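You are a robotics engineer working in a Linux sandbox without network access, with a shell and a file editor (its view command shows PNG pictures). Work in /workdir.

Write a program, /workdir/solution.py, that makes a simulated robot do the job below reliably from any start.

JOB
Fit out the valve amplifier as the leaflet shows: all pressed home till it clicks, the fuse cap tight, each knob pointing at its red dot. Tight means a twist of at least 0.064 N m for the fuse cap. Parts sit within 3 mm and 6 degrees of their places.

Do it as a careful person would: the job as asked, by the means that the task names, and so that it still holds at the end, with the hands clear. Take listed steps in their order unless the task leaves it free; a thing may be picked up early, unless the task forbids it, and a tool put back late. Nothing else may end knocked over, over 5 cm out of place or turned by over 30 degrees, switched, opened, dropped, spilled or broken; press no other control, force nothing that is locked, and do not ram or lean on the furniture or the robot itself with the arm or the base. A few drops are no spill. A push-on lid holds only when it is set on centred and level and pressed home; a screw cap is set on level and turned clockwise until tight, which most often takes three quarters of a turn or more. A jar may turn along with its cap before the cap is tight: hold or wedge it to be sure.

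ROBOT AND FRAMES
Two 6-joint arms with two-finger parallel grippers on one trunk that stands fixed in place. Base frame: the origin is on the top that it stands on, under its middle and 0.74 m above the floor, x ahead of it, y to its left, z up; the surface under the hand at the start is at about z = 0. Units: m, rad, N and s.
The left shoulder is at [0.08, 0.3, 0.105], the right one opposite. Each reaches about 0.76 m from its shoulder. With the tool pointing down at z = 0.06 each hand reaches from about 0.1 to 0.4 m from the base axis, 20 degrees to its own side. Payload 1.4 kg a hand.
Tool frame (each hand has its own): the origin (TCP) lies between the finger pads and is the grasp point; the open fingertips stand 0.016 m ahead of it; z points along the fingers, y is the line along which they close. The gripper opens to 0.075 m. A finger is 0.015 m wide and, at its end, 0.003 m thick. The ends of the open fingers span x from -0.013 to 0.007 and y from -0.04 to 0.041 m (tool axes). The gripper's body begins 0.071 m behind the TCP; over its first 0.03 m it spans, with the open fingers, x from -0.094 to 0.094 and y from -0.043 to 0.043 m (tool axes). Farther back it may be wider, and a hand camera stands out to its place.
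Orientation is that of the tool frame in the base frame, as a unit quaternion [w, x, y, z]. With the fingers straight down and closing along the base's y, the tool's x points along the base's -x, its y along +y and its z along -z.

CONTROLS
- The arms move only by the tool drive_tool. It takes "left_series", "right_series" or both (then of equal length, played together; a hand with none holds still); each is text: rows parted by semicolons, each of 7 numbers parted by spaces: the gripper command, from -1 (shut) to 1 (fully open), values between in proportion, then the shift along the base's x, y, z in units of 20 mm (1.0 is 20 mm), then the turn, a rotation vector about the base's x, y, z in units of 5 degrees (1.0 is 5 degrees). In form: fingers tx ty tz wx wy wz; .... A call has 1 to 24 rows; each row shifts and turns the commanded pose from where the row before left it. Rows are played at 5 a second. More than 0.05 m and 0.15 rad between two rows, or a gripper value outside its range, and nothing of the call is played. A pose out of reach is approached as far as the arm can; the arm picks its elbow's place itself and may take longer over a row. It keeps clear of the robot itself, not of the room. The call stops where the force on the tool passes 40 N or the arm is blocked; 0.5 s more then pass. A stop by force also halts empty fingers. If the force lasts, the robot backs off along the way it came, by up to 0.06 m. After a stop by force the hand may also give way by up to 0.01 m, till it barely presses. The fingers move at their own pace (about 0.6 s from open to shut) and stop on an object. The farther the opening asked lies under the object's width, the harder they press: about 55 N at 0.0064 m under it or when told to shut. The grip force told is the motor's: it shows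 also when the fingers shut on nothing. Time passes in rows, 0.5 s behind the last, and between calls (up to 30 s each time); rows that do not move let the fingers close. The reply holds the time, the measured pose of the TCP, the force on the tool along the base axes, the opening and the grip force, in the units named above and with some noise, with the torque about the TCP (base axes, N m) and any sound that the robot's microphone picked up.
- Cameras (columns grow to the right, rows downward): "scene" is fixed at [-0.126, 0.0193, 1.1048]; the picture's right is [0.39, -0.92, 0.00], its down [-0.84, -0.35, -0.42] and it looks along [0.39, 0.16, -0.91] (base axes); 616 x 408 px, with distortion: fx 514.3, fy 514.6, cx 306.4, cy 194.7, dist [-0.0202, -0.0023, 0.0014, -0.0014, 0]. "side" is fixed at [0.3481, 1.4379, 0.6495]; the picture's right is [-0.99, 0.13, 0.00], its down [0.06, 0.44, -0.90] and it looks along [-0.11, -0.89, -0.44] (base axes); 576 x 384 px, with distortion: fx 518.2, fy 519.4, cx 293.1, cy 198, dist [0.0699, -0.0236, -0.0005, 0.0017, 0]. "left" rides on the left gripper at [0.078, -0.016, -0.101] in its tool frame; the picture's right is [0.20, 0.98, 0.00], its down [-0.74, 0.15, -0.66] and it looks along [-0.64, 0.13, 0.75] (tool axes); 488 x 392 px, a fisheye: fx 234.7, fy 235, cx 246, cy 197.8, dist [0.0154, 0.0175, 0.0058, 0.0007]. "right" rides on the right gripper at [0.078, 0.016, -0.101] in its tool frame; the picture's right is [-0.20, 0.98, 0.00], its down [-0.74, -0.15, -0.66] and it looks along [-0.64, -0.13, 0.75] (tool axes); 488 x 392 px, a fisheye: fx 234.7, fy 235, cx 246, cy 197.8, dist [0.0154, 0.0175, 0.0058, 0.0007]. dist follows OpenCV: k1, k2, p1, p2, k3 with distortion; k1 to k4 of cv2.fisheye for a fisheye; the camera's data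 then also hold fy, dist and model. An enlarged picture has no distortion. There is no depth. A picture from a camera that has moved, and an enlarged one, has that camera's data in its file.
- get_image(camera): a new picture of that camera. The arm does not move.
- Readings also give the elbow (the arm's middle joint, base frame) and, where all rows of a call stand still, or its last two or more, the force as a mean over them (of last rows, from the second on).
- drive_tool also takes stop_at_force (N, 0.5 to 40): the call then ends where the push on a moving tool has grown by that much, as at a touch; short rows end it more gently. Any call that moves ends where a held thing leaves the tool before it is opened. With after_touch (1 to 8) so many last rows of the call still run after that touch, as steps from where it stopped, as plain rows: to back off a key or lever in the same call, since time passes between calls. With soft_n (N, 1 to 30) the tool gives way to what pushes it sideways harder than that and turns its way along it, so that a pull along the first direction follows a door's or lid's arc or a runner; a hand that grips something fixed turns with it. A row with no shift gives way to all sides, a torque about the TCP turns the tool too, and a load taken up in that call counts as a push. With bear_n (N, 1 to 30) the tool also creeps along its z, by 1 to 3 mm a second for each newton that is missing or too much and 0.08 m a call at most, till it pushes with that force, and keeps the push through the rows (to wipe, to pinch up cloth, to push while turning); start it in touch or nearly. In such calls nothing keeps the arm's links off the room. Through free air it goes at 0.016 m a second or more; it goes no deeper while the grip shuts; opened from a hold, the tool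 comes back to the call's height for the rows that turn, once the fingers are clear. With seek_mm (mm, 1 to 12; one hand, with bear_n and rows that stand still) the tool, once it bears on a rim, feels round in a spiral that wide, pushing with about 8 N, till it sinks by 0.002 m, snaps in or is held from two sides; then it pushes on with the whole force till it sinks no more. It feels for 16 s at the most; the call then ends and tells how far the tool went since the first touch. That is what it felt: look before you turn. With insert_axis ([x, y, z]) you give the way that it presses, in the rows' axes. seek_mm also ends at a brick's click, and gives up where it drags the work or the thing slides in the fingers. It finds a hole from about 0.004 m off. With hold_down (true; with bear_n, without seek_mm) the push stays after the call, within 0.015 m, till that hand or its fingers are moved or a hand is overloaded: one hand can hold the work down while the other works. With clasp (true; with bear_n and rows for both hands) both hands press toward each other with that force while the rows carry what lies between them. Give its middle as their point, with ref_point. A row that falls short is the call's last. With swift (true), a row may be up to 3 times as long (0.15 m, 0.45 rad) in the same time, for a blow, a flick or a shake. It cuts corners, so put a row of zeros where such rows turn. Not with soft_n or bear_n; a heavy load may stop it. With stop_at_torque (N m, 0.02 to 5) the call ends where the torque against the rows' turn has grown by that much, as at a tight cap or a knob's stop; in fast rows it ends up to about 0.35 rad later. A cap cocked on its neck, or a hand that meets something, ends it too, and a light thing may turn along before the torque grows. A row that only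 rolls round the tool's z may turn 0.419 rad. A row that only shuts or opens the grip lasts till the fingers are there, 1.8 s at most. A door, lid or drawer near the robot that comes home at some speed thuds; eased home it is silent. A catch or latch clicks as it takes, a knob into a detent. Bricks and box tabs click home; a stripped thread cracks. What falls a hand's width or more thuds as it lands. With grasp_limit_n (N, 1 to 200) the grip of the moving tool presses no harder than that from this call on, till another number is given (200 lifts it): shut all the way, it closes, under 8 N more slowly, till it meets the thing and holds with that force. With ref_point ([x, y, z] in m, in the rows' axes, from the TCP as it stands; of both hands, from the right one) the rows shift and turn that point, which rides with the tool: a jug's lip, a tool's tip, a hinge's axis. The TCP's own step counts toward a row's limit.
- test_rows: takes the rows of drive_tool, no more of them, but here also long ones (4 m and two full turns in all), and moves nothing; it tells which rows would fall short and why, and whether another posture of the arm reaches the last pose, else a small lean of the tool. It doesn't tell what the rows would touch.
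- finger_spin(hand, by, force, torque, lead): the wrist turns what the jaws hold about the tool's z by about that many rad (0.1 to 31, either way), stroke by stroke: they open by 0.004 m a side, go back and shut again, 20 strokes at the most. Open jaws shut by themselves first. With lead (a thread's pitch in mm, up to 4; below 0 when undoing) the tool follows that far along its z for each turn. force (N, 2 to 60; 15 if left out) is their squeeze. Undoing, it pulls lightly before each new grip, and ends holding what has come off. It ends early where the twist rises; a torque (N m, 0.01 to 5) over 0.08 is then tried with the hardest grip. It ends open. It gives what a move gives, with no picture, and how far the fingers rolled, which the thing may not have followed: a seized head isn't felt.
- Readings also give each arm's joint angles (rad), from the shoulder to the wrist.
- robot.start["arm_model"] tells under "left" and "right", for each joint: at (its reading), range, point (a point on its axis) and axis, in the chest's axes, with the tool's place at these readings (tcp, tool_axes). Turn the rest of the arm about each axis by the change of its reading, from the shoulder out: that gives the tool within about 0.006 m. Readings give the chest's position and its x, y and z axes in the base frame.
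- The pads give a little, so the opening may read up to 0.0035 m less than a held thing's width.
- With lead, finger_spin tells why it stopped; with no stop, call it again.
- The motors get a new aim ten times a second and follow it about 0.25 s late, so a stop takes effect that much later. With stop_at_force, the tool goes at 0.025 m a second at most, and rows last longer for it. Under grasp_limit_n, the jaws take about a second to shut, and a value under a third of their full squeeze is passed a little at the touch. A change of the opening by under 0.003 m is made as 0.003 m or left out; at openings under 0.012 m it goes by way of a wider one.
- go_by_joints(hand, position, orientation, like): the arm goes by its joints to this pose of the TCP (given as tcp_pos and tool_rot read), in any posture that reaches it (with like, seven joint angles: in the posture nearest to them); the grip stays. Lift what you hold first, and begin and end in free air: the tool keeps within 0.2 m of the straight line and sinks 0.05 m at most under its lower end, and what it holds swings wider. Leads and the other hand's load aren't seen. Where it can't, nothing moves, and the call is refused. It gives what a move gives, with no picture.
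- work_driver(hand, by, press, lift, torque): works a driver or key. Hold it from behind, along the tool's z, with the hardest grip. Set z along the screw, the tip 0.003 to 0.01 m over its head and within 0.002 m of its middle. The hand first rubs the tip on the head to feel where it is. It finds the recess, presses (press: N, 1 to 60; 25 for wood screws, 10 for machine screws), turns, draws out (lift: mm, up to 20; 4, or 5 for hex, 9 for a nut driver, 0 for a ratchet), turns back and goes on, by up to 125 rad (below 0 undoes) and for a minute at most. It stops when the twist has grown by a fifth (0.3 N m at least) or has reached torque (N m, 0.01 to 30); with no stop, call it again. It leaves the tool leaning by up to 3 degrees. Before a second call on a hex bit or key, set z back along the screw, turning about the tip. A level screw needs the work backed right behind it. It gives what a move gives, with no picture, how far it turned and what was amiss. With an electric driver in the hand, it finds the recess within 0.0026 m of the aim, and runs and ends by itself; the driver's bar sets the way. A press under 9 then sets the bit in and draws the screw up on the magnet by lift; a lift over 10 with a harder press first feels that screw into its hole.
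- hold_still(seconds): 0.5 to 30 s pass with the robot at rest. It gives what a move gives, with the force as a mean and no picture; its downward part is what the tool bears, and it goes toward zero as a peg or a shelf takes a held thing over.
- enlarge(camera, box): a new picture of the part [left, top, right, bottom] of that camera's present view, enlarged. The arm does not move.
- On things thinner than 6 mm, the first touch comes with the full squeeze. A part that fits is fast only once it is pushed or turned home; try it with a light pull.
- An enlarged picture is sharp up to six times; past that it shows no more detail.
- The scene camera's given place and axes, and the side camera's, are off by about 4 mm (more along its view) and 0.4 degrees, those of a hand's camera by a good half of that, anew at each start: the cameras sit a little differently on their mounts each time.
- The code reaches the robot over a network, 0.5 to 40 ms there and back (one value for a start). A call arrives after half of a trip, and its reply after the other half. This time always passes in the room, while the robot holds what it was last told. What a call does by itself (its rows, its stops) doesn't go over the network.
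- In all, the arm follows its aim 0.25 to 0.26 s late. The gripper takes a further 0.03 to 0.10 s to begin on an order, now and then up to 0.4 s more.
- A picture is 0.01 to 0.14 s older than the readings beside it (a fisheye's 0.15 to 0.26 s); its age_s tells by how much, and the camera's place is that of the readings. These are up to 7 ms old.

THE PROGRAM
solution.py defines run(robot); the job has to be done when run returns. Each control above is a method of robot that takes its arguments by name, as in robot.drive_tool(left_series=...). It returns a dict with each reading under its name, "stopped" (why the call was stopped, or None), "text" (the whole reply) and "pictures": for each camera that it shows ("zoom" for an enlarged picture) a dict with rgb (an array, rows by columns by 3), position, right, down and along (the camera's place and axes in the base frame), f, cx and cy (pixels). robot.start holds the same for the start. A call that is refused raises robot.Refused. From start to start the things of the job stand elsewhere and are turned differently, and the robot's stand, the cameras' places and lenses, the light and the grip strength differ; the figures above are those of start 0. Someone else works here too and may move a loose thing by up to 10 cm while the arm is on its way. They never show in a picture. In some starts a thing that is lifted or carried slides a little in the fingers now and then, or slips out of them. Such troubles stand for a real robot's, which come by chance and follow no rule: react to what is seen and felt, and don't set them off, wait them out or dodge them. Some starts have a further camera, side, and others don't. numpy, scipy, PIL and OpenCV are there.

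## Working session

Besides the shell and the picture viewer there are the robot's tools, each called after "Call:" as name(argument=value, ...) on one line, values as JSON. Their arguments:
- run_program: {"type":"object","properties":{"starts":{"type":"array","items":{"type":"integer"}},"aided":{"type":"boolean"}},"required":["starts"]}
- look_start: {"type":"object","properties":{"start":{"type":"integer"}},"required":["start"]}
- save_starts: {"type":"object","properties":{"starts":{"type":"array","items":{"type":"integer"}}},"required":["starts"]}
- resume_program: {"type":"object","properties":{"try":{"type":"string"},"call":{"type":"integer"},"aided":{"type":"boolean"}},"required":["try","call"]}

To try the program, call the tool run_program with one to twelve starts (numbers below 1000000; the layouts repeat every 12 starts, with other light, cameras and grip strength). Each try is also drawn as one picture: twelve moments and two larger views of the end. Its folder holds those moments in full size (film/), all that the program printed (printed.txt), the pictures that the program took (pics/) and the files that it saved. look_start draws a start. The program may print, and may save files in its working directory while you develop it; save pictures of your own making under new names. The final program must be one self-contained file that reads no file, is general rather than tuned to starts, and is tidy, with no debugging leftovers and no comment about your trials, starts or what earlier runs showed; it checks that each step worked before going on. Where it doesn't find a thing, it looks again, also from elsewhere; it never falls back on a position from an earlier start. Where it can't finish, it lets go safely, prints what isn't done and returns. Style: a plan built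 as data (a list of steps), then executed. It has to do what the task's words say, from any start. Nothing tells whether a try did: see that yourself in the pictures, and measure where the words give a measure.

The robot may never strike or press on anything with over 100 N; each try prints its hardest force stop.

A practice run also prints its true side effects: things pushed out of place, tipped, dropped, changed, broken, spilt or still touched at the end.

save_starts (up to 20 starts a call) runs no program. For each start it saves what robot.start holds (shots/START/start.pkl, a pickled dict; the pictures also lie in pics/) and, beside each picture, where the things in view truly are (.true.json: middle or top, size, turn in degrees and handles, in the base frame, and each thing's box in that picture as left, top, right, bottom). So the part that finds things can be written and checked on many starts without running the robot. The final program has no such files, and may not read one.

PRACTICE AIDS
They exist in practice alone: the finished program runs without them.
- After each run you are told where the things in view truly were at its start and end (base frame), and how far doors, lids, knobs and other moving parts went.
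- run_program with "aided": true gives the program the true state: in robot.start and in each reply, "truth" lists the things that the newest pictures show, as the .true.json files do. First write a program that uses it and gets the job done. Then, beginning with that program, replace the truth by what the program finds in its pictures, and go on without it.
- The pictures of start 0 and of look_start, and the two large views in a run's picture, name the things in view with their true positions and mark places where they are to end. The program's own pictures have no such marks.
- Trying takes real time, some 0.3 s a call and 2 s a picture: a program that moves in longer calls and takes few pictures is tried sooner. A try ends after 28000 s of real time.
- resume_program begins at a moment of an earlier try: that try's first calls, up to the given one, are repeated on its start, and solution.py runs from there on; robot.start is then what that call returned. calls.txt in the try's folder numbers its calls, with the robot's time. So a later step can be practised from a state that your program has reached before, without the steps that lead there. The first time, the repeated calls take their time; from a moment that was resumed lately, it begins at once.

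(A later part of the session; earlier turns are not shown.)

```bash
cd /workdir; cat src/h2_handle.py
```

```text
# ---------------------------------------------------------------- handling parts

# Where a part is to go. It first meets something at the height entry above there, and has to find
# its way in at the height catch, unless it is within lead of the axis. It may take about this force.
Place = namedtuple("Place", "parent pose entry catch lead force cost", defaults=(0.0, 0.0, 0.0, 0.0, 0.0))
Grasps = namedtuple("Grasps", "holds span play cost")
Way = namedtuple("Way", "cost arm part grasp place setting span play", defaults=(None,) * 7)
PLAY = 0.014
APPROACH = 0.06
LIGHT = 2.0
HARDEST_GRIP = 200
IN_HAND = spread_of((1.2, 0.3, 1.2), (0.4, 2, 0.4))
SLID = spread_of((5, 0.3, 5), (0.4, 8, 0.4))
SPINS = frame(turn(2, YAWS))[:, None]


def stands(pose):
    return tilt_of(pose) < 30 * DEG


def top_holds(part_kind):
    return SPINS @ frame(pointing(0, np.arange(-30, 31, 10) * DEG), (0, 0, part_kind.hold))


def tips_at(point, R):
    """Tool poses with these axes whose fingertips' lower corners are level with a point and astride it."""
    corners = np.c_[-5.5 * np.tanh(6 * R[:, 2, 0]), np.zeros(len(R)), np.full(len(R), 16)] * MM
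    return frame(R, point - np.einsum("nij,nj->ni", R, corners))


def low_holds(part_kind, pose, levels, heading, leans, spare=0.0):
    """Holds at these levels of a fallen part, with the fingertips well below its axis yet clear of the ground."""
    R = pointing(heading + np.arctan2(pose[1, 2], pose[0, 2]) + np.array([[0], [np.pi]]), leans * DEG).reshape(-1, 3, 3)
    lowest = skin(part_kind, pose)[:, 2].min()
    ground = LEVELS[LEVELS < lowest + 0.006].max(initial=lowest) + min(3 * MM, 0.4 * part_kind.radius) + spare
    holds = inv(pose) @ np.concatenate([tips_at(np.r_[point[:2], max(point[2] - 0.012, ground)], R)
                                        for point in apply(pose, np.outer(levels, UP))])
    ends = [((end * UP - holds[:, :3, 3]) * holds[:, :3, 2]).sum(1) for end in (part_kind.low, part_kind.high)]
    return holds[np.min(ends, 0) > -0.05]


def grasps(part_kind, pose):
    """The sets of the tool's poses on a part that are worth trying. Within a column they differ by a spin about its axis."""
    if stands(pose):
        return [Grasps(top_holds(part_kind), part_kind.width, PLAY, 0), Grasps(top_holds(part_kind), part_kind.width, PLAY / 2, 6)]
    span, leans, lying = 2 * part_kind.radius, np.arange(-55, 56, 5), tilt_of(pose) < 150 * DEG
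    holds = (SPINS[:1] if lying else SPINS) @ low_holds(part_kind, pose, part_kind.waists, 0, leans)
    found = [Grasps(holds, span, PLAY, 0), Grasps(holds, span, PLAY / 2, 4)]
    if lying and part_kind is not FUSE:
        rolled = low_holds(part_kind, pose, part_kind.waists, 0, leans, (span + PLAY / 2) / 2 * np.sin(YAWS[1]))
        found.append(Grasps(SPINS[[1, -1]] @ rolled, span, PLAY / 2, 5))
    if abs(pose[2, 2]) < 0.25 and part_kind.low == 0:
        endwise = low_holds(part_kind, pose, [part_kind.high / 2], np.pi / 2, leans[1::2])
        found.append(Grasps(endwise[None], part_kind.high, min(PLAY, OPEN - part_kind.high), 2))
    return found


def clear_top(part_kind, pose, hold):
    """How far the hand must rise from a hold for the fingertips to stand well above the part."""
    return 0.028 + skin(part_kind, pose)[:, 2].max() - (pose @ hold)[..., 2, 3]


def centred(part_kind, pose):
    """A held part's pose, squared up and midway between the fingers."""
    axis, centre = pose[:3, 2], (pose @ middle(part_kind))[:3, 3]
    square = unit(axis * ((0, 1, 0) if abs(axis[1]) > 0.7 else (1, 0, 1)))
    return frame(swing(axis, square) @ pose[:3, :3], centre * (1, 0, 1)) @ inv(middle(part_kind))


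def keyed(part, place):
    return part.kind is KNOB and place.parent is not TABLE


class Handler(Scout):
    """The robot as it picks parts up and sets them down."""

    def takings(self, arm, part, solids):
        """The sets of grasps by which an arm may take a part, each grasp with its cost."""
        if part.parent is arm:
            yield Grasps(inv(part.pose)[None, None], part.span, PLAY, np.zeros((1, 1)))
        elif part.parent not in self.arms:
            pose = self.bench.pose_of(part)
            for holds, span, play, extra in grasps(part.kind, pose):
                tools, top = (pose @ holds).reshape(-1, 4, 4), clear_top(part.kind, pose, holds).ravel()
                cost = rate(arm, tools, (0, top / 2, top), span + play, solids, self.bench.landmarks(part.parent))
                cost += extra + 3 * np.arccos(-tools[:, 2, 2].clip(-1, 1)) ** 2
                yield Grasps(holds, span, play, cost.reshape(holds.shape[:2]))

    def best_way(self, parts, places):
        """The best arm, part, grasp, place and setting-down there; None if there is none."""
        bench, best = self.bench, Way(np.inf)
        for arm, part in itertools.product(self.arms, parts):
            solids = bench.obstacles(arm, [part])
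            for (holds, span, play, taking), place in itertools.product(self.takings(arm, part, solids), places):
                goal, fixed = bench.pose_of(place), keyed(part, place)
                settings = holds if fixed else SPINS @ holds[0]
                cost = place.cost + np.broadcast_to(taking if fixed else taking.min(0), settings.shape[:2])
                cost[(cost >= best.cost) | (abs((goal @ settings)[..., 2, 1]) > 0.14)] = np.inf
                worth = np.isfinite(cost)
                if worth.any():
                    top = np.maximum(place.entry + 0.015, clear_top(part.kind, goal, settings[worth]))
                    cost[worth] += rate(arm, goal @ settings[worth], (0, place.entry, top), span + PLAY, solids,
                                        None if place.parent is TABLE else bench.landmarks(place.parent), place.force)
                j, k = np.unravel_index(np.argmin(cost), cost.shape)
                if cost[j, k] < best.cost:
                    grasp = holds[j if fixed else np.argmin(taking[:, k]), k]
                    best = Way(cost[j, k], arm, part, grasp, place, settings[j, k], span, play)
        return best if best.arm else None

    def choose(self, parts, places):
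        """The best way that the controller allows, if a few tries find one."""
        for _ in range(10):
            way = self.best_way(parts, places)
            if way is None:
                return None
            arm = way.arm
            ends = [(self.bench.pose_of(way.place) @ way.setting, way.place.force)]
            ends += [(self.bench.pose_of(way.part) @ way.grasp, 0)] * (way.part.parent is not arm)
            barred = [q for q, force in ((arm.posture_for(tool), force) for tool, force in ends)
                      if not arm.allows(pushing(q, force))]
            if not barred:
                break
            arm.shunned += barred
        return way

    def approach(self, arm, tool):
        """Goes to about APPROACH above a tool pose, from where the hand can see whether the way down is free."""
        self.park(but=arm)
        postures = [arm.posture_for(above(tool, share * APPROACH)) for share in (1.0, 0.7, 0.4, 0.0)]
        posture = next((q for q in postures if slack(q) > -0.12), None)
        if posture is None:
            raise Failure("a pose is out of reach")
        self.travel(arm, posture.clip(LOWEST + 0.04, HIGHEST - 0.04))

    def pictures(self, arm, part):
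        """A wide picture and a close one of a part."""
        arm.wait()
        wide = arm.camera.wide()
        return [wide, arm.camera.close_up(wide, skin(part.kind, inv(arm.eye) @ self.bench.pose_of(part)))]

    def confirm(self, arm, body, pictures, but=()):
        if body is TABLE:
            self.bench.take_bearings(arm, pictures[0])
        elif not self.bench.sight(arm, body, pictures, but):
            self.doubts.append(body)
            raise Failure(f"the {body.name} is not where it was")

    def see_loose(self, arm, part):
        """Finds the part that is about to be taken."""
        bench, pictures = self.bench, self.pictures(arm, part)
        if part.parent in STANDS:
            self.confirm(arm, part.parent, pictures, [part])
            bench.single_out(part, bench.pose_of(part), (1.5 * MM, 1.5 * MM, 2 * DEG, 0, 0, 0))
        else:
            bench.take_bearings(arm, pictures[0])
            self.belief.loosen(self.belief.index[part.parent.name][:3], (0.5 * MM, 0.5 * MM, DEG))
        if part.kind is KNOB and stands(bench.pose_of(part)):
            turned = pointer_turn(pictures[1], inv(arm.eye) @ bench.pose_of(part))
            self.belief.mean[self.belief.index[part.parent.name][2]] += turned * (abs(turned) > 15 * DEG)
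        if not bench.sight(arm, part.parent, pictures[::-1]):
            bench.lose(part)
            self.doubts.append(min(STANDS, key=lambda body: norm(bench.pose(body)[:3, 3] - part.pose[:3, 3])))
            raise Failure(f"the {part.kind.name} is not where it was")

    def take(self, way, places):
        def tool(height):
            return above(bench.pose_of(part) @ way.grasp, height)

        arm, part, bench = way.arm, way.part, self.bench
        arm.opening = way.span + way.play
        self.approach(arm, tool(clear_top(part.kind, bench.pose_of(part), way.grasp)))
        self.see_loose(arm, part)
        way = self.choose([part], places)
        if way is None or way.arm is not arm:
            return
        arm.opening, part.span, top = way.span + way.play, way.span, clear_top(part.kind, bench.pose_of(part), way.grasp)
        self.travel(arm, arm.posture_for(tool(top + 0.004)))
        for height in (top - 0.008, 0.002, -0.0015 * (part.kind is FUSE and not stands(bench.pose_of(part)))):
            self.see_loose(arm, part)
            if arm.reach(tool(height)) > 0.003:
                raise Failure(f"the hand does not get to the {part.kind.name}")
        arm.set_opening(0, grasp_limit_n=HARDEST_GRIP)
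        arm.wait(2)
        bench.move(part, arm, centred(part.kind, inv(arm.tool) @ bench.pose_of(part)))
        if not self.check_grip(arm) or arm.width > max(part.span, 2 * part.kind.radius) + 0.002:
            bench.lose(part)
            arm.set_opening(part.span + PLAY)
            raise Failure(f"the fingers missed the {part.kind.name}")
        part.times_taken, part.times_found = part.times_taken + 1, 0
        arm.rise(0.015, pace=0.005)
        arm.rise(max(top - 0.015, 0.02))

    def check_grip(self, arm):
        """Tells whether the arm still has its part; if not, the part is lost and may have upset others."""
        part = self.bench.parts_on(arm)[0]
        if arm.width < min(part.kind.width, part.span) - 0.0045:
            self.bench.lose(part)
            self.doubts += [body for body in (BOARD, BLOCK) if self.bench.parts_on(body)
                            and norm(self.bench.pose(body)[:3, 3] - part.pose[:3, 3]) < 0.3]
        return part.parent is arm

    def watch(self, way):
        """Finds the place and the held part in one view."""
        arm, part = way.arm, way.part
        pictures = self.pictures(arm, part)
        if not self.check_grip(arm):
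            raise Failure(f"the {part.kind.name} slipped out")
        self.confirm(arm, way.place.parent, pictures)
        prior, covers = centred(part.kind, part.pose), self.bench.covers(arm.eye, arm, [part, *self.bench.bodies])
        carry, fits = carry_spread(inv(prior)), []
        for spread in (IN_HAND, SLID):
            spread = carry @ spread @ carry.T + spread_of((0, 0, 0), (0, 0, 4))
            fits.append(fit_shape(pictures[::-1], part.kind.shape, inv(arm.mount) @ prior, spread, covers))
        fit = fits[1] if fits[1].share > fits[0].share + 0.06 else fits[0]
        if fit.share > 0.25:
            part.pose = arm.mount @ fit.pose

    def aim(self, way, height, turned=0.0):
        """The tool pose that has the held part on its place's axis at this height."""
        goal, part = above(self.bench.pose_of(way.place), height) @ flat(0, 0, turned), way.part
        if keyed(part, way.place):
            return goal @ inv(part.pose)
        R = (goal @ way.setting)[:3, :3]
        R = swing(R @ part.pose[:3, 2], goal[:3, 2]) @ R
        return frame(R, goal[:3, 3] - R @ part.pose[:3, 3])

    def offset(self, way):
        """How far the part's foot is from its place."""
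        return self.bench.pose_of(way.part)[:3, 3] - self.bench.pose_of(way.place)[:3, 3]

    def bring(self, part, places):
        """Carries a held part to just above the best of the places and gives the way chosen."""
        for first in (True, False):
            way = self.choose([part], places)
            if way is None:
                raise Failure(f"the {part.kind.name} can't be set down as it is held")
            if first:
                self.approach(way.arm, self.aim(way, way.place.entry + 0.015))
            else:
                self.travel(way.arm, way.arm.posture_for(self.aim(way, way.place.entry + 0.015)))
            self.watch(way)
        way.arm.reach(self.aim(way, way.place.entry + 0.005))
        self.watch(way)
        if way.place.catch < way.place.entry:
            way.arm.reach(self.aim(way, way.place.entry + 0.002))
            way.arm.slide(self.aim(way, way.place.catch + 0.006), pace=0.004)
            self.watch(way)
        way.arm.reach(self.aim(way, way.place.catch + 0.003))
        return way

    def push(self, way, force, trim=0.0, stir=0.0):
        """Aims the held part at its place's axis, as deep as it is now, and pushes it down with this force.

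        A share (trim) of what it is off is made up for good; stir is the radius of a spiral that closes on the axis.
        Gives how far it sank.
        """
        off = self.offset(way)
        tool = self.aim(way, off[2])
        spiral = [shift(*(stir * k / 20 * np.array([np.cos(k), np.sin(k), 0]))) @ tool for k in range(20, 0, -1)]
        way.arm.lean((spiral if stir else []) + [tool], force, -trim * off * (1, 1, 0))
        return off[2] - self.offset(way)[2]

    def sink(self, way):
        """Lets the held part down until it bears lightly on something."""
        rests = 0
        while rests < 2 and self.offset(way)[2] > -0.006:
            sunk = self.push(way, LIGHT + 0.5 * rests, trim=0.5 * (rests == 0))
            rests = 0 if sunk > 0.7 * MM else rests + 1

    def enter(self, way):
        """Lets the held part down onto its place and feels round, pressing lightly, until it is in."""
        for count, stir in enumerate((0, 3, 4, 4, 5, 5, 6, 3, 4, 5, 6)):
            if stir and count % 2 == 0:
                self.watch(way)
            if stir:
                self.push(way, LIGHT, trim=0.7, stir=stir * MM)
            self.sink(way)
            off = self.offset(way)
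            if not way.place.catch or off[2] < way.place.catch - 1.7 * MM or norm(off[:2]) < way.place.lead:
                return
        raise Failure(f"the {way.part.kind.name} does not go in")

    def release(self, way):
        """Takes the load off the part, lets go of it and lifts the hand clear. On the table it may roll or rock."""
        arm, part, place = way.arm, way.part, way.place
        arm.relax()
        arm.set_opening(part.span + PLAY)
        arm.wait()
        self.bench.move(part, None if place.parent is TABLE else place.parent, place.pose)
        arm.rise(clear_top(part.kind, self.bench.pose_of(part), way.setting) + 0.03 * (place.parent is TABLE))

    def homes(self, part):
        """The free places in the stock where a part can stand."""
        places = []
        for other, body, *spot in STOCK:
            if other.low == part.kind.low and (other is FUSE) == (part.kind is FUSE):
                depth, pose = -part.kind.low - spot[2] * MM, shift(*np.array(spot) * MM)
                points = skin(part.kind, self.bench.pose(body) @ pose)
                if self.bench.gap(np.maximum(points, (-np.inf, -np.inf, (TRAY + 3) * MM)), [part]).min() > 0:
                    yaws = YAWS[::6] if part.kind is KNOB else [0]
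                    places += [Place(body, pose @ flat(0, 0, yaw), depth, depth, lead=MM) for yaw in yaws]
        return places

    def onward(self, part, places, next_places):
        """Those of the places from which a part can go on to one of the next places, each with the cost of that."""
        parent, pose, found = part.parent, part.pose, []
        for place in places:
            part.parent, part.pose = place.parent, place.pose
            way = self.best_way([part], next_places)
            found += [place._replace(cost=place.cost + way.cost)] if way else []
        part.parent, part.pose = parent, pose
        return sorted(found, key=lambda place: place.cost)

    def stopovers(self, part, goal):
        """Places where a part can stand on its way to a goal. A fallen one with a flat foot rights itself from a tilt."""
        if stands(self.bench.pose_of(part)) or part.kind.low or part.kind is FUSE:
            return self.onward(part, self.homes(part), [goal])
        return self.beds(part, 0.4 * np.arctan(2 * part.kind.radius / part.kind.high))

    def bare_spots(self, part):
        """Spots of the table that are clear of all known things, and how cluttered each looks."""
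        spots = np.array(list(itertools.product(np.arange(0.05, 0.46, 0.035), np.arange(-0.7, 0.71, 0.035), [0])))
        rings = np.concatenate([radius * turn(2, YAWS[::2])[:, 0] for radius in (0.02, 0.05, 0.08)])
        room = (0.015 + length(part.kind) / 2) * np.r_[turn(2, YAWS[::2])[:, 0], [(0, 0, 0)]] + 0.01 * UP
        spots = spots[self.bench.gap(spots[:, None] + room, [part]).min(1) > 0.005]
        tones = self.memory.sample(self.memory.project(apply(inv(self.memory.pose), spots[:, None] + rings)))
        return spots, (norm((tones - np.median(tones, (0, 1))) * (0.5, 1, 1)) > 0.33).mean(1)

    def beds(self, part, tilt=None):
        """Places on the table for a part at this tilt, or else lying, where the hand has room to come at it aslant."""
        start, headings = self.bench.pose_of(part)[:3, 3], YAWS[::2]
        if tilt is None:
            tilt = (105 if tilt_of(self.bench.pose_of(part)) > 135 * DEG else 90) * DEG
        arm = min(self.arms, key=lambda arm: norm(start - arm.base) * (part.parent is not arm))
        spots, clutter = self.bare_spots(part)
        tools = frame(pointing(headings[:, None] + (0, np.pi), np.array([35, -35]) * DEG), spots[:, None, None] + 0.025 * UP)
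        costs = rate(arm, tools.reshape(-1, 4, 4), (0, 0.05), part.kind.width + PLAY, self.bench.obstacles(arm, [part]))
        costs = costs.reshape(tools.shape[:3]).min(2).T + 5 * norm(spots - start) + 15 * clutter
        places = [Place(TABLE, flat(*spots[k, :2], heading + np.pi * (tilt > 1)) @ tipped(part.kind, tilt), cost=cost[k] / 2)
                  for heading, cost in zip(headings, costs) for k in np.argsort(cost)[:3] if cost[k] < np.inf]
        return sorted(places, key=lambda place: place.cost)

    def rake(self, part):
        """Draws a part that the fingers can't get round toward free room, by pressing their shut tips on it."""
        def tool(height, drawn=0.0):
            return shift(*drawn * stroke[:2], height) @ bench.pose_of(part) @ hold

        bench, pose, radius = self.bench, self.bench.pose_of(part), part.kind.radius
        axis, tilt = pose[:3, 2], tilt_of(pose)
        goals = [Place(TABLE, shift(*(0.01 + 2 * radius) * way) @ pose, cost=3 * abs(way @ axis)) for way in turn(2, YAWS)[:, 0]]
        goals = [goal for goal in goals if bench.room(part.kind, goal.pose, [part]) > 0.7 * radius]
        goals = self.onward(part, goals, self.beds(part))
        if not goals:
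            raise Missing(f"the {part.kind.name} can't be reached")
        stroke = 2 * radius * unit(goals[0].pose[:3, 3] - pose[:3, 3])
        crest = 1 / max(np.sin(tilt) / radius, abs(np.cos(tilt)) * 2 / length(part.kind))
        start = (pose @ middle(part.kind))[:3, 3] + crest * UP - 0.2 * (stroke - (stroke @ axis) * axis)
        tools = tips_at(start, pointing(YAWS[:, None], np.arange(-40, 41, 10) * DEG).reshape(-1, 3, 3))
        costs = np.array([sum(rate(arm, end @ tools, (0, 0.03), 0, bench.obstacles(arm, [part]))
                              for end in (frame(), shift(*stroke))) for arm in self.arms])
        if not np.isfinite(costs).any():
            raise Missing(f"the {part.kind.name} can't be reached")
        side, best = np.unravel_index(np.argmin(costs), costs.shape)
        arm, hold = self.arms[side], inv(pose) @ tools[best]
        arm.opening = 0
        self.approach(arm, tool(0.01))
        for height in (0.02, 0.004):
            self.see_loose(arm, part)
            arm.reach(tool(height))
        arm.lean([tool(-0.002)], 3)
        arm.lean([tool(-0.002, drawn) for drawn in np.linspace(0, 1.1, 16)], 3)
        bench.lose(part)
        part.times_found = 0
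```

```bash
cd /workdir; cat src/i_work.py src/g_bench.py
```

```text
# ---------------------------------------------------------------- the job

STRONGEST_PUSH = 37
TIGHT = 0.064
RUNNING_GRIP = 35
STROKE = np.arange(16) * 5 * DEG
AWKWARD = 7
CLEAR_HEIGHT = 0.23


class Fitter(Handler):
    """The robot as it fits the amplifier out."""

    def __init__(self, robot):
        super().__init__(robot)
        self.tries_left, self.planned = 0, []

    def press(self, way):
        """Pushes a part in, harder and harder, until it clicks."""
        if way.part.kind is KNOB:
            for _ in range(2):
                self.watch(way)
                self.push(way, LIGHT)
        force = LIGHT
        while not way.arm.clicked and force < STRONGEST_PUSH:
            force = min(force + 2, STRONGEST_PUSH)
            try:
                self.push(way, force)
            except Failure:
                break
        self.push(way, force / 2)
        if not way.arm.clicked:
            raise Failure(f"the {way.part.kind.name} does not click home")

    def drop_in(self, way):
        """Sees to it that a part that slides in freely is all the way down."""
        for force in (4, 7, 10, 5):
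            self.push(way, force)
        if self.offset(way)[2] > 0.003:
            raise Failure(f"the {way.part.kind.name} does not go down")

    def start_thread(self, way):
        """Gives the cap as much of a first stroke as the hand has room for."""
        self.push(way, 4)
        if self.offset(way)[2] > 0.002:
            raise Failure("the fuse cap does not go onto its neck")
        tools = np.array([self.aim(way, 0, -angle) for angle in STROKE])
        cost = rate(way.arm, tools, (0, 0.03), way.part.kind.width + PLAY, self.bench.obstacles(way.arm))
        room = np.argmin(np.r_[cost < cost[0] + 4, False])
        if room:
            way.arm.lean(tools[:room], LIGHT)

    def wrench(self, place):
        """The best arm and hold for turning the cap through whole strokes."""
        cap, options = next(part for part in self.bench.parts if part.kind is CAP), []
        holds = top_holds(CAP)
        for arm in self.arms:
            cost = rate(arm, self.bench.pose_of(place) @ holds.reshape(-1, 4, 4), (0, 0.03), CAP.width + PLAY,
                        self.bench.obstacles(arm, [cap]), self.bench.landmarks(CHASSIS), 3).reshape(holds.shape[:2])
            cost = np.max([np.roll(cost, k, 0) for k in range(round(STROKE[-1] / YAWS[1]) + 1)], 0)
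            cost += 20 * np.arccos(-holds[..., 2, 2].clip(-1, 1)) ** 2
            hold = holds[np.unravel_index(np.argmin(cost), cost.shape)]
            options.append(Way(cost.min(), arm, cap, hold, place, hold))
        way = min(options, key=lambda option: option.cost)
        if not np.isfinite(way.cost):
            raise Failure("there is no room to turn the fuse cap")
        return way

    def tighten(self, step):
        """Turns the cap clockwise, stroke by stroke, until it stops, and then draws it tight."""
        def tool(angle=0.0):
            return self.bench.pose_of(step.place) @ flat(0, 0, -angle) @ way.grasp

        def go_to(height):
            self.confirm(arm, CHASSIS, [arm.camera.wide()])
            arm.reach(above(tool(), height), tries=3)

        def take_hold(force):
            arm.reach(tool(), tries=2)
            go_to(0)
            arm.set_opening(0, grasp_limit_n=force)
            arm.wait(3)
            if abs(arm.width - CAP.width) > 0.004:
                raise Failure("the fingers missed the fuse cap")

        def twist_through(angles, force=LIGHT):
            arm.lean([tool(angle) for angle in angles], force)
            return arm.mean_torque(6)

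        def let_go():
            arm.relax()
            arm.set_opening(CAP.width + PLAY)

        way = self.wrench(step.place)
        arm, top = way.arm, clear_top(CAP, step.place.pose, way.grasp) + 0.005
        arm.opening = CAP.width + PLAY
        self.approach(arm, above(tool(), top))
        arm.wait()
        self.confirm(arm, CHASSIS, [arm.camera.wide()])
        self.travel(arm, arm.posture_for(above(tool(), top)))
        for height in (top - 0.008, 0):
            arm.wait()
            go_to(height)
        idle = twist_through(STROKE, 0)
        for _ in range(24):
            take_hold(RUNNING_GRIP)
            stopped = twist_through(STROKE) > idle + 0.06
            let_go()
            if stopped:
                take_hold(HARDEST_GRIP)
                tight = any(twist_through([angle]) > idle + TIGHT + 0.04 for angle in np.arange(1, 9) * DEG)
                let_go()
                if tight:
                    way.part.pose = step.place.pose
                    arm.rise(top)
                    return True
        raise Failure("the fuse cap does not get tight")

    def inspect(self, way):
        """Checks that the part sits at its place, now that the hand has let go."""
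        arm, part = way.arm, way.part
        pictures = self.pictures(arm, part)
        self.confirm(arm, CHASSIS, pictures, [part])
        there, miss = self.bench.gauge(arm, part, pictures)
        if not there:
            self.bench.lose(part)
            raise Failure(f"the {part.kind.name} is not at its place")
        if norm(miss[:3]) > 2.8 * MM or norm(miss[3:6 if part.kind is KNOB else 5]) > 4.5 * DEG:
            part.pose = part.pose @ nudge(miss)
            raise Failure(f"the {part.kind.name} does not sit right")

    def fit(self, part, step):
        way = self.bring(part, [step.place])
        way.arm.clicked = False
        self.enter(way)
        step.finish(self, way)
        self.release(way)
        self.inspect(way)
        part.fitted = True

    def put_down(self, part, goal=None):
        """Sets a held part down as planned, or else handy for its goal, or else wherever it can be."""
        for find_places in (lambda: self.planned, lambda: self.stopovers(part, goal) if goal else [],
                            lambda: self.homes(part), lambda: self.beds(part), lambda: self.beds(part, 0)):
            places = find_places()
            if self.best_way([part], places):
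                break
        way = self.bring(part, places)
        self.enter(way)
        self.release(way)

    def fetch(self, parts, goal):
        """Takes the handiest part: for fitting it if that can be done well, else for setting it down handier."""
        standing = [part for part in parts if stands(self.bench.pose_of(part))]
        parts = [part for part in parts if part.times_taken][:1] or standing or parts[:1]
        upright = parts[0] in standing
        places = [goal] if upright else self.stopovers(parts[0], goal)
        way = self.choose(parts, places)
        for part in parts:
            if way is None or way.cost > AWKWARD * (1 + part.times_taken + (not upright)):
                others = self.stopovers(part, goal) if upright else self.onward(part, self.beds(part), places)
                other = self.choose([part], others)
                if other and (way is None or other.cost < way.cost):
                    way, places = other, others
        if way is None:
            self.rake(parts[0])
            raise Failure(f"the {parts[0].kind.name} had to be drawn clear")
        self.tries_left, self.planned = (2, []) if way.place is goal else (0, places)
        self.take(way, places)

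    def install(self, step):
        """Makes the next move toward fitting one more part, and tells whether it is fitted."""
        held = [part for part in self.bench.parts if part.parent in self.arms]
        if held and self.tries_left:
            self.tries_left -= 1
            self.fit(held[0], step)
            return True
        if held:
            self.put_down(held[0], step.place)
        elif self.bench.parts_on(None):
            self.hunt(self.bench.parts_on(None)[0])
        else:
            self.fetch([part for part in self.bench.parts if part.kind is step.kind and not part.fitted], step.place)
        return False

    def back_off(self):
        """After a mishap, takes the load off each hand and lifts it clear, with whatever it still holds."""
        for arm in self.arms:
            low = arm.tool[2, 3] < CLEAR_HEIGHT - 0.01
            if low:
                arm.shunned.append(arm.q)
            if low or self.bench.parts_on(arm):
                arm.relax()
                if not (self.bench.parts_on(arm) and self.check_grip(arm)):
                    arm.set_opening(max(arm.opening, arm.width + PLAY * (arm.opening == 0)))
            if low:
                arm.rise(min(0.07, CLEAR_HEIGHT - arm.tool[2, 3]), pace=0.005)

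    def carry_out(self, step):
        """Works at a step, through mishaps, until it is done, and tells whether it is."""
        mishaps, stuck, self.memory = 0, False, None
        for arm in self.arms:
            arm.shunned.clear()
        for _ in range(60):
            try:
                if stuck:
                    stuck = False
                    self.back_off()
                self.memory = self.memory or self.overview()
                if self.doubts:
                    self.look_over(self.doubts[0])
                    del self.doubts[0]
                elif step.action(self, step):
                    return True
            except (Failure, self.robot.Refused) as trouble:
                print(f"{step.label}: {trouble}")
                mishaps, stuck = mishaps + (5 if isinstance(trouble, Missing) else 1), True
                if mishaps > 14:
                    break
        return False

    def withdraw(self):
        """Lifts the hands clear, puts down whatever is still held and takes both arms out of the way."""
        for _ in range(3):
            try:
                self.back_off()
                for part in [part for part in self.bench.parts if part.parent in self.arms]:
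                    self.put_down(part)
                return self.park()
            except (Failure, self.robot.Refused) as trouble:
                print(trouble)


def seat(spot, level, entry, catch=None, lead=0.0, force=30):
    """A place on the chassis, given in mm."""
    return Place(CHASSIS, shift(*np.array([*spot, level]) * MM), entry * MM, (catch or entry) * MM, lead * MM, force)


Step = namedtuple("Step", "label kind place finish action", defaults=(Fitter.install,))
PLAN = [
    Step("rectifier valve", RECTIFIER, seat(OCTAL_SOCKETS[2], 11.05, 10, lead=0.8), Fitter.press),
    Step("middle output valve", OUTPUT, seat(OCTAL_SOCKETS[1], 11.05, 10, lead=0.8), Fitter.press),
    Step("left output valve", OUTPUT, seat(OCTAL_SOCKETS[0], 11.05, 10, lead=0.8), Fitter.press),
    Step("inner preamp valve", PREAMP, seat(NOVAL_SOCKETS[1], 11.34, 7, lead=0.8), Fitter.press),
    Step("outer preamp valve", PREAMP, seat(NOVAL_SOCKETS[0], 11.34, 7, lead=0.8), Fitter.press),
    Step("inner shield", SHIELD, seat(NOVAL_SOCKETS[1], 1.7, 60, catch=9.6), Fitter.press),
    Step("outer shield", SHIELD, seat(NOVAL_SOCKETS[0], 1.7, 60, catch=9.6), Fitter.press),
    Step("fuse", FUSE, seat(FUSE_HOLDER, 2.2, 18.2, force=6), Fitter.drop_in),
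    Step("fuse cap", CAP, seat(FUSE_HOLDER, 18, 2.4, force=3), Fitter.start_thread),
    Step("tightening the fuse cap", CAP, seat(FUSE_HOLDER, 13.5, 0), None, Fitter.tighten),
    Step("pilot lens", LENS, seat(LAMP, 2.65, 8.4), Fitter.press),
    Step("left knob", KNOB, seat(SHAFTS[0], 2.64, 11), Fitter.press),
    Step("middle knob", KNOB, seat(SHAFTS[1], 2.64, 11), Fitter.press),
    Step("right knob", KNOB, seat(SHAFTS[2], 2.64, 11), Fitter.press),
]


def run(robot):
    fitter, remaining = Fitter(robot), list(PLAN)
    try:
        fitter.survey()
        while remaining and fitter.carry_out(remaining[0]):
            del remaining[0]
    except (Failure, robot.Refused) as trouble:
        print(trouble)
    fitter.withdraw()
    print("Not done: " + ", ".join(step.label for step in remaining) if remaining else "The amplifier is fitted out.")
# ---------------------------------------------------------------- what stands on the table

class Part:
    """A part of the kit. Its pose is given on its parent: a body, an arm's tool, or (when lost) the base."""

    def __init__(self, part_kind, parent, pose):
        self.kind, self.parent, self.pose = part_kind, parent, pose
        self.fitted, self.times_taken, self.times_found, self.span = False, 0, 0, part_kind.width


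class Bench:
    """What is known of the things on the table."""

    def __init__(self, belief):
        self.belief, self.bodies = belief, []
        self.parts = [Part(part_kind, body, shift(*np.array(place) * MM)) for part_kind, body, *place in STOCK]
        self.add(TABLE, np.zeros(3), np.zeros(3))

    def add(self, body, place, sizes):
        self.bodies = [other for other in self.bodies if other is not body] + [body]
        self.belief.set(body.name, place, sizes)

    def move(self, part, parent, pose):
        if part.parent in self.bodies and part.parent not in STANDS:
            self.bodies.remove(part.parent)
        part.parent, part.pose = parent, pose

    def single_out(self, part, pose, sizes):
        """Makes a part a body of its own, whose place is learnt by itself."""
        x, y, z = (pose @ middle(part.kind))[:3, 3]
        self.move(part, Body(f"{part.kind.name} {self.parts.index(part)}", Shape(), shift(-x, -y, -z) @ pose, None), frame())
        self.add(part.parent, (x, y, 0, z, 0, 0), sizes)

    def pose(self, body):
        if isinstance(body, Arm):
            return body.tool
        return frame() if body is None else posed(self.belief[body.name]) @ body.rest

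    def pose_of(self, thing):
        return self.pose(thing.parent) @ thing.pose

    def parts_on(self, parent, but=()):
        return [part for part in self.parts if part.parent is parent and part not in but]

    def dressed(self, body, but=()):
        """A body with its loose parts; the fitted ones and those left out only hide what is behind them."""
        shape = Shape().add(body.shape, frame())
        for part in self.parts_on(body):
            shape.add(bulk(part.kind) if part.fitted or part in but else part.kind.shape, part.pose)
        return shape

    def landmarks(self, body):
        points = self.dressed(body).creases[:, 0]
        return apply(self.pose(body), points[::max(len(points) // 150, 1)])

    def solids(self, but=()):
        """The bodies with the bulk of their parts, as (shape, pose)."""
        found = []
        for body in self.bodies:
            shape = Shape().add(body.shape, frame())
            for part in self.parts_on(body, but):
                shape.add(bulk(part.kind), part.pose)
            if body not in but and (len(shape.tubes) or shape.hulls):
                found.append((shape, self.pose(body)))
        return found

    def gap(self, points, but=()):
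        """How far each point is from the nearest solid."""
        gaps = np.full(points.size // 3, np.inf)
        for shape, pose in self.solids(but):
            gaps = np.minimum(gaps, shape.gaps(apply(inv(pose), points.reshape(-1, 3))).min(0))
        return gaps.reshape(points.shape[:-1])

    def room(self, part_kind, pose, but=()):
        """How far a part's axis would be from everything else."""
        return self.gap(apply(pose, np.outer(np.linspace(0.2, 0.8, 4) * part_kind.high, UP)), but).min()

    def landing(self, start, way, radius):
        """Where a ball that comes down along a line first meets something."""
        path = start + np.outer((np.arange(min(start[2], 0.16), -0.01, -0.002) - start[2]) / way[2], way)
        return path[np.argmax(self.gap(path) < radius)]

    def hidden(self, spot, eyes):
        return np.any([shape.hides(apply(inv(pose), eyes), apply(inv(pose), spot)) for shape, pose in self.solids()], 0)

    def obstacles(self, arm, but=()):
        return self.solids(but) + [(Shape().post(60, -300 * arm.sign, 65, 0, 450), frame())]

    def covers(self, eye, arm=None, but=()):
        """What may hide things from a camera, as (shape, pose in the camera's frame, margin)."""
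        found = [(shape, inv(eye) @ pose, 1.5 * MM) for shape, pose in self.solids([TABLE, *but])]
        if arm:
            found.append((hand_solid(arm.width), inv(arm.mount), MM))
            found += [(bulk(part.kind), inv(arm.mount) @ part.pose, MM) for part in self.parts_on(arm, but)]
        return found

    def sight(self, arm, body, pictures, but=(), start=None, enough=None):
        """Finds a body with its parts in a hand's pictures, and learns from it where body and hand are."""
        def model(error, place):
            return inv(true_tool(arm.base, arm.q, error) @ arm.mount) @ posed(place) @ body.rest

        names = [arm.side, body.name]
        prior, _, spread = self.belief.expect(model, names)
        fit = fit_shape(pictures, self.dressed(body, but), prior, spread, self.covers(arm.eye, arm, [body]), start)
        share, count = (0.33, 100) if body in STANDS else (0.24, 20)
        seen = fit.share > (enough or share) and fit.count > count
        if seen:
            self.belief.correct(model, names, fit.pose, fit.spread)
        return seen

    def gauge(self, arm, part, pictures):
        """Whether a part may be at the place where it is thought to be, and by what motion it is off."""
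        prior, covers = inv(arm.eye) @ self.pose_of(part), self.covers(arm.eye, arm, [part])
        fit = fit_shape(pictures[::-1], part.kind.shape, prior, spread_of((1.2, 1.2, 1.2), (1.5, 1.5, 4)), covers)
        hidden = visible_edges(pictures[-1], part.kind.shape, fit.pose, covers).share < 0.4
        return hidden or fit.share > 0.24, twist(inv(prior) @ fit.pose)

    def lose(self, part):
        self.move(part, None, self.pose_of(part))

    def take_bearings(self, arm, picture):
        """Learns where the hand is from whichever large body it sees best."""
        views = [(outlook(arm, arm.tool[None], self.landmarks(body))[0] - norm(self.pose(body)[:3, 3] - arm.tool[:3, 3]),
                  body) for body in STANDS if body in self.bodies]
        for view, body in sorted(views, key=lambda pair: -pair[0]):
            if view > 0.15 and self.sight(arm, body, [picture]):
                break


# ---------------------------------------------------------------- choosing poses and ways

def clearances(arm, postures, balls, solids):
    """For each posture and each solid, the least distance from the hand and forearm to it."""
    if len(postures) > 100:
        return np.concatenate([clearances(arm, some, balls, solids) for some in np.array_split(postures, 2)])
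    frames = chain(arm.base, postures)
    tools = arm.tool_at(postures)
    points = np.einsum("nij,pj->npi", tools[:, :3, :3], balls[:, :3]) + tools[:, None, :3, 3]
    elbow, wrist, knuckle = (F[:, :3, 3] for F in frames[2:5])
    links = np.stack([knuckle, wrist, (2 * wrist + elbow) / 3, (wrist + 2 * elbow) / 3], 1)
    points, radii = np.concatenate([points, links], 1), np.r_[balls[:, 3], [0.055] * 4]
    return np.concatenate([(shape.gaps(apply(inv(pose), points.reshape(-1, 3))).reshape(-1, *points.shape[:2])
                            - radii).min(2) for shape, pose in solids]).T


def crowding(gaps, wanted):
    return (np.maximum(1 - gaps / wanted, 0) ** 2).sum(-1)


HIGH_POSTURES = [(-0.2, 1.35, 1.45), (-0.7, 1.7, 1.45), (-0.5, 1.0, 1.45)]


def route(arm, goal, balls, solids):
    """Postures that lead to goal, by as short a way as keeps well off everything; None if there is none."""
    def raised(q, high, share):
        return np.r_[q[0], q[1:4] + share * (np.array(high) - q[1:4]), q[4:]]

    ways = [[goal]]
    for high, share in itertools.product(HIGH_POSTURES, (0.35, 0.7, 1.0)):
        ways.append([raised(arm.q, high, share), raised(goal, high, share), goal])
    best, least = None, np.inf
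    for way in ways:
        legs = list(zip([arm.q, *way], way))
        far = sum(abs(b - a).max() for a, b in legs)
        if far < least:
            path = np.concatenate([np.linspace(a, b, int(abs(b - a).max() / 0.05) + 2) for a, b in legs])
            gaps = clearances(arm, path, balls, solids)
            cost = far + 3 * crowding(gaps, 0.03).sum()
            if cost < least and (gaps > np.minimum(3 * MM, gaps[[0, -1]].min(0) - MM)).all():
                best, least = way, cost
    return best


def outlook(arm, tools, points):
    """How well the camera sees these points beside the fingers, from 0 to about 1, for each tool pose."""
    local = np.einsum("nji,npj->npi", tools[:, :3, :3], points - tools[:, None, :3, 3])
    rays = unit(local - arm.mount[:3, 3])
    across, down, ahead = np.moveaxis(rays @ arm.mount[:3, :3], -1, 0)
    tips = arm.mount[:3, 3] + rays * (0.11 / np.maximum(rays[..., 2:], 0.05))
    free = (tips[..., 0] > 0.008) | ((abs(tips[..., 1]) > 0.04) & (tips[..., 0] > -0.05))
    return np.sqrt((free & (abs(across) < 0.75) & (abs(down) < 0.66) & (ahead > 0)).mean(1))


def rate(arm, tools, lifts, opening, solids, landmarks=None, force=0.0):
    """A cost for working at each tool pose and these heights above it; infinite where it can't be done."""
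    postures = np.stack([arm.posture_for(above(tools, lift)) for lift in lifts], 1)
    cost, good = np.full(len(tools), np.inf), np.flatnonzero(slack(postures).min(1) > 0.03)
    if len(good):
        postures = postures[good]
        asked = np.concatenate([postures, pushing(postures[:, :1], force)], 1)
        room, inner = slack(asked).min(1), self_gap(arm.base, asked).min(1)
        gaps = clearances(arm, postures.reshape(-1, 6), hand_balls(opening), solids)
        gaps = gaps.reshape(len(good), len(lifts), -1).min(1)
        cost[good] = (4 * crowding(gaps, 0.016) + 3 * crowding(room[:, None], 0.2) + 10 * crowding(inner[:, None], 0.03)
                      + 0.1 * postures[:, 0, 5] ** 2 + 0.3 * np.maximum(postures[:, 0, 1] - 0.5, 0)
                      + sum(4 * np.exp(-(norm(postures[:, 0] - q) / 0.4) ** 2) for q in arm.shunned)
                      + np.where((gaps.min(1) < MM) | (room < 0) | (inner < 0), np.inf, 0))
        if landmarks is not None:
            cost[good] += 1.5 * (1 - outlook(arm, tools[good], landmarks))
    return cost
```

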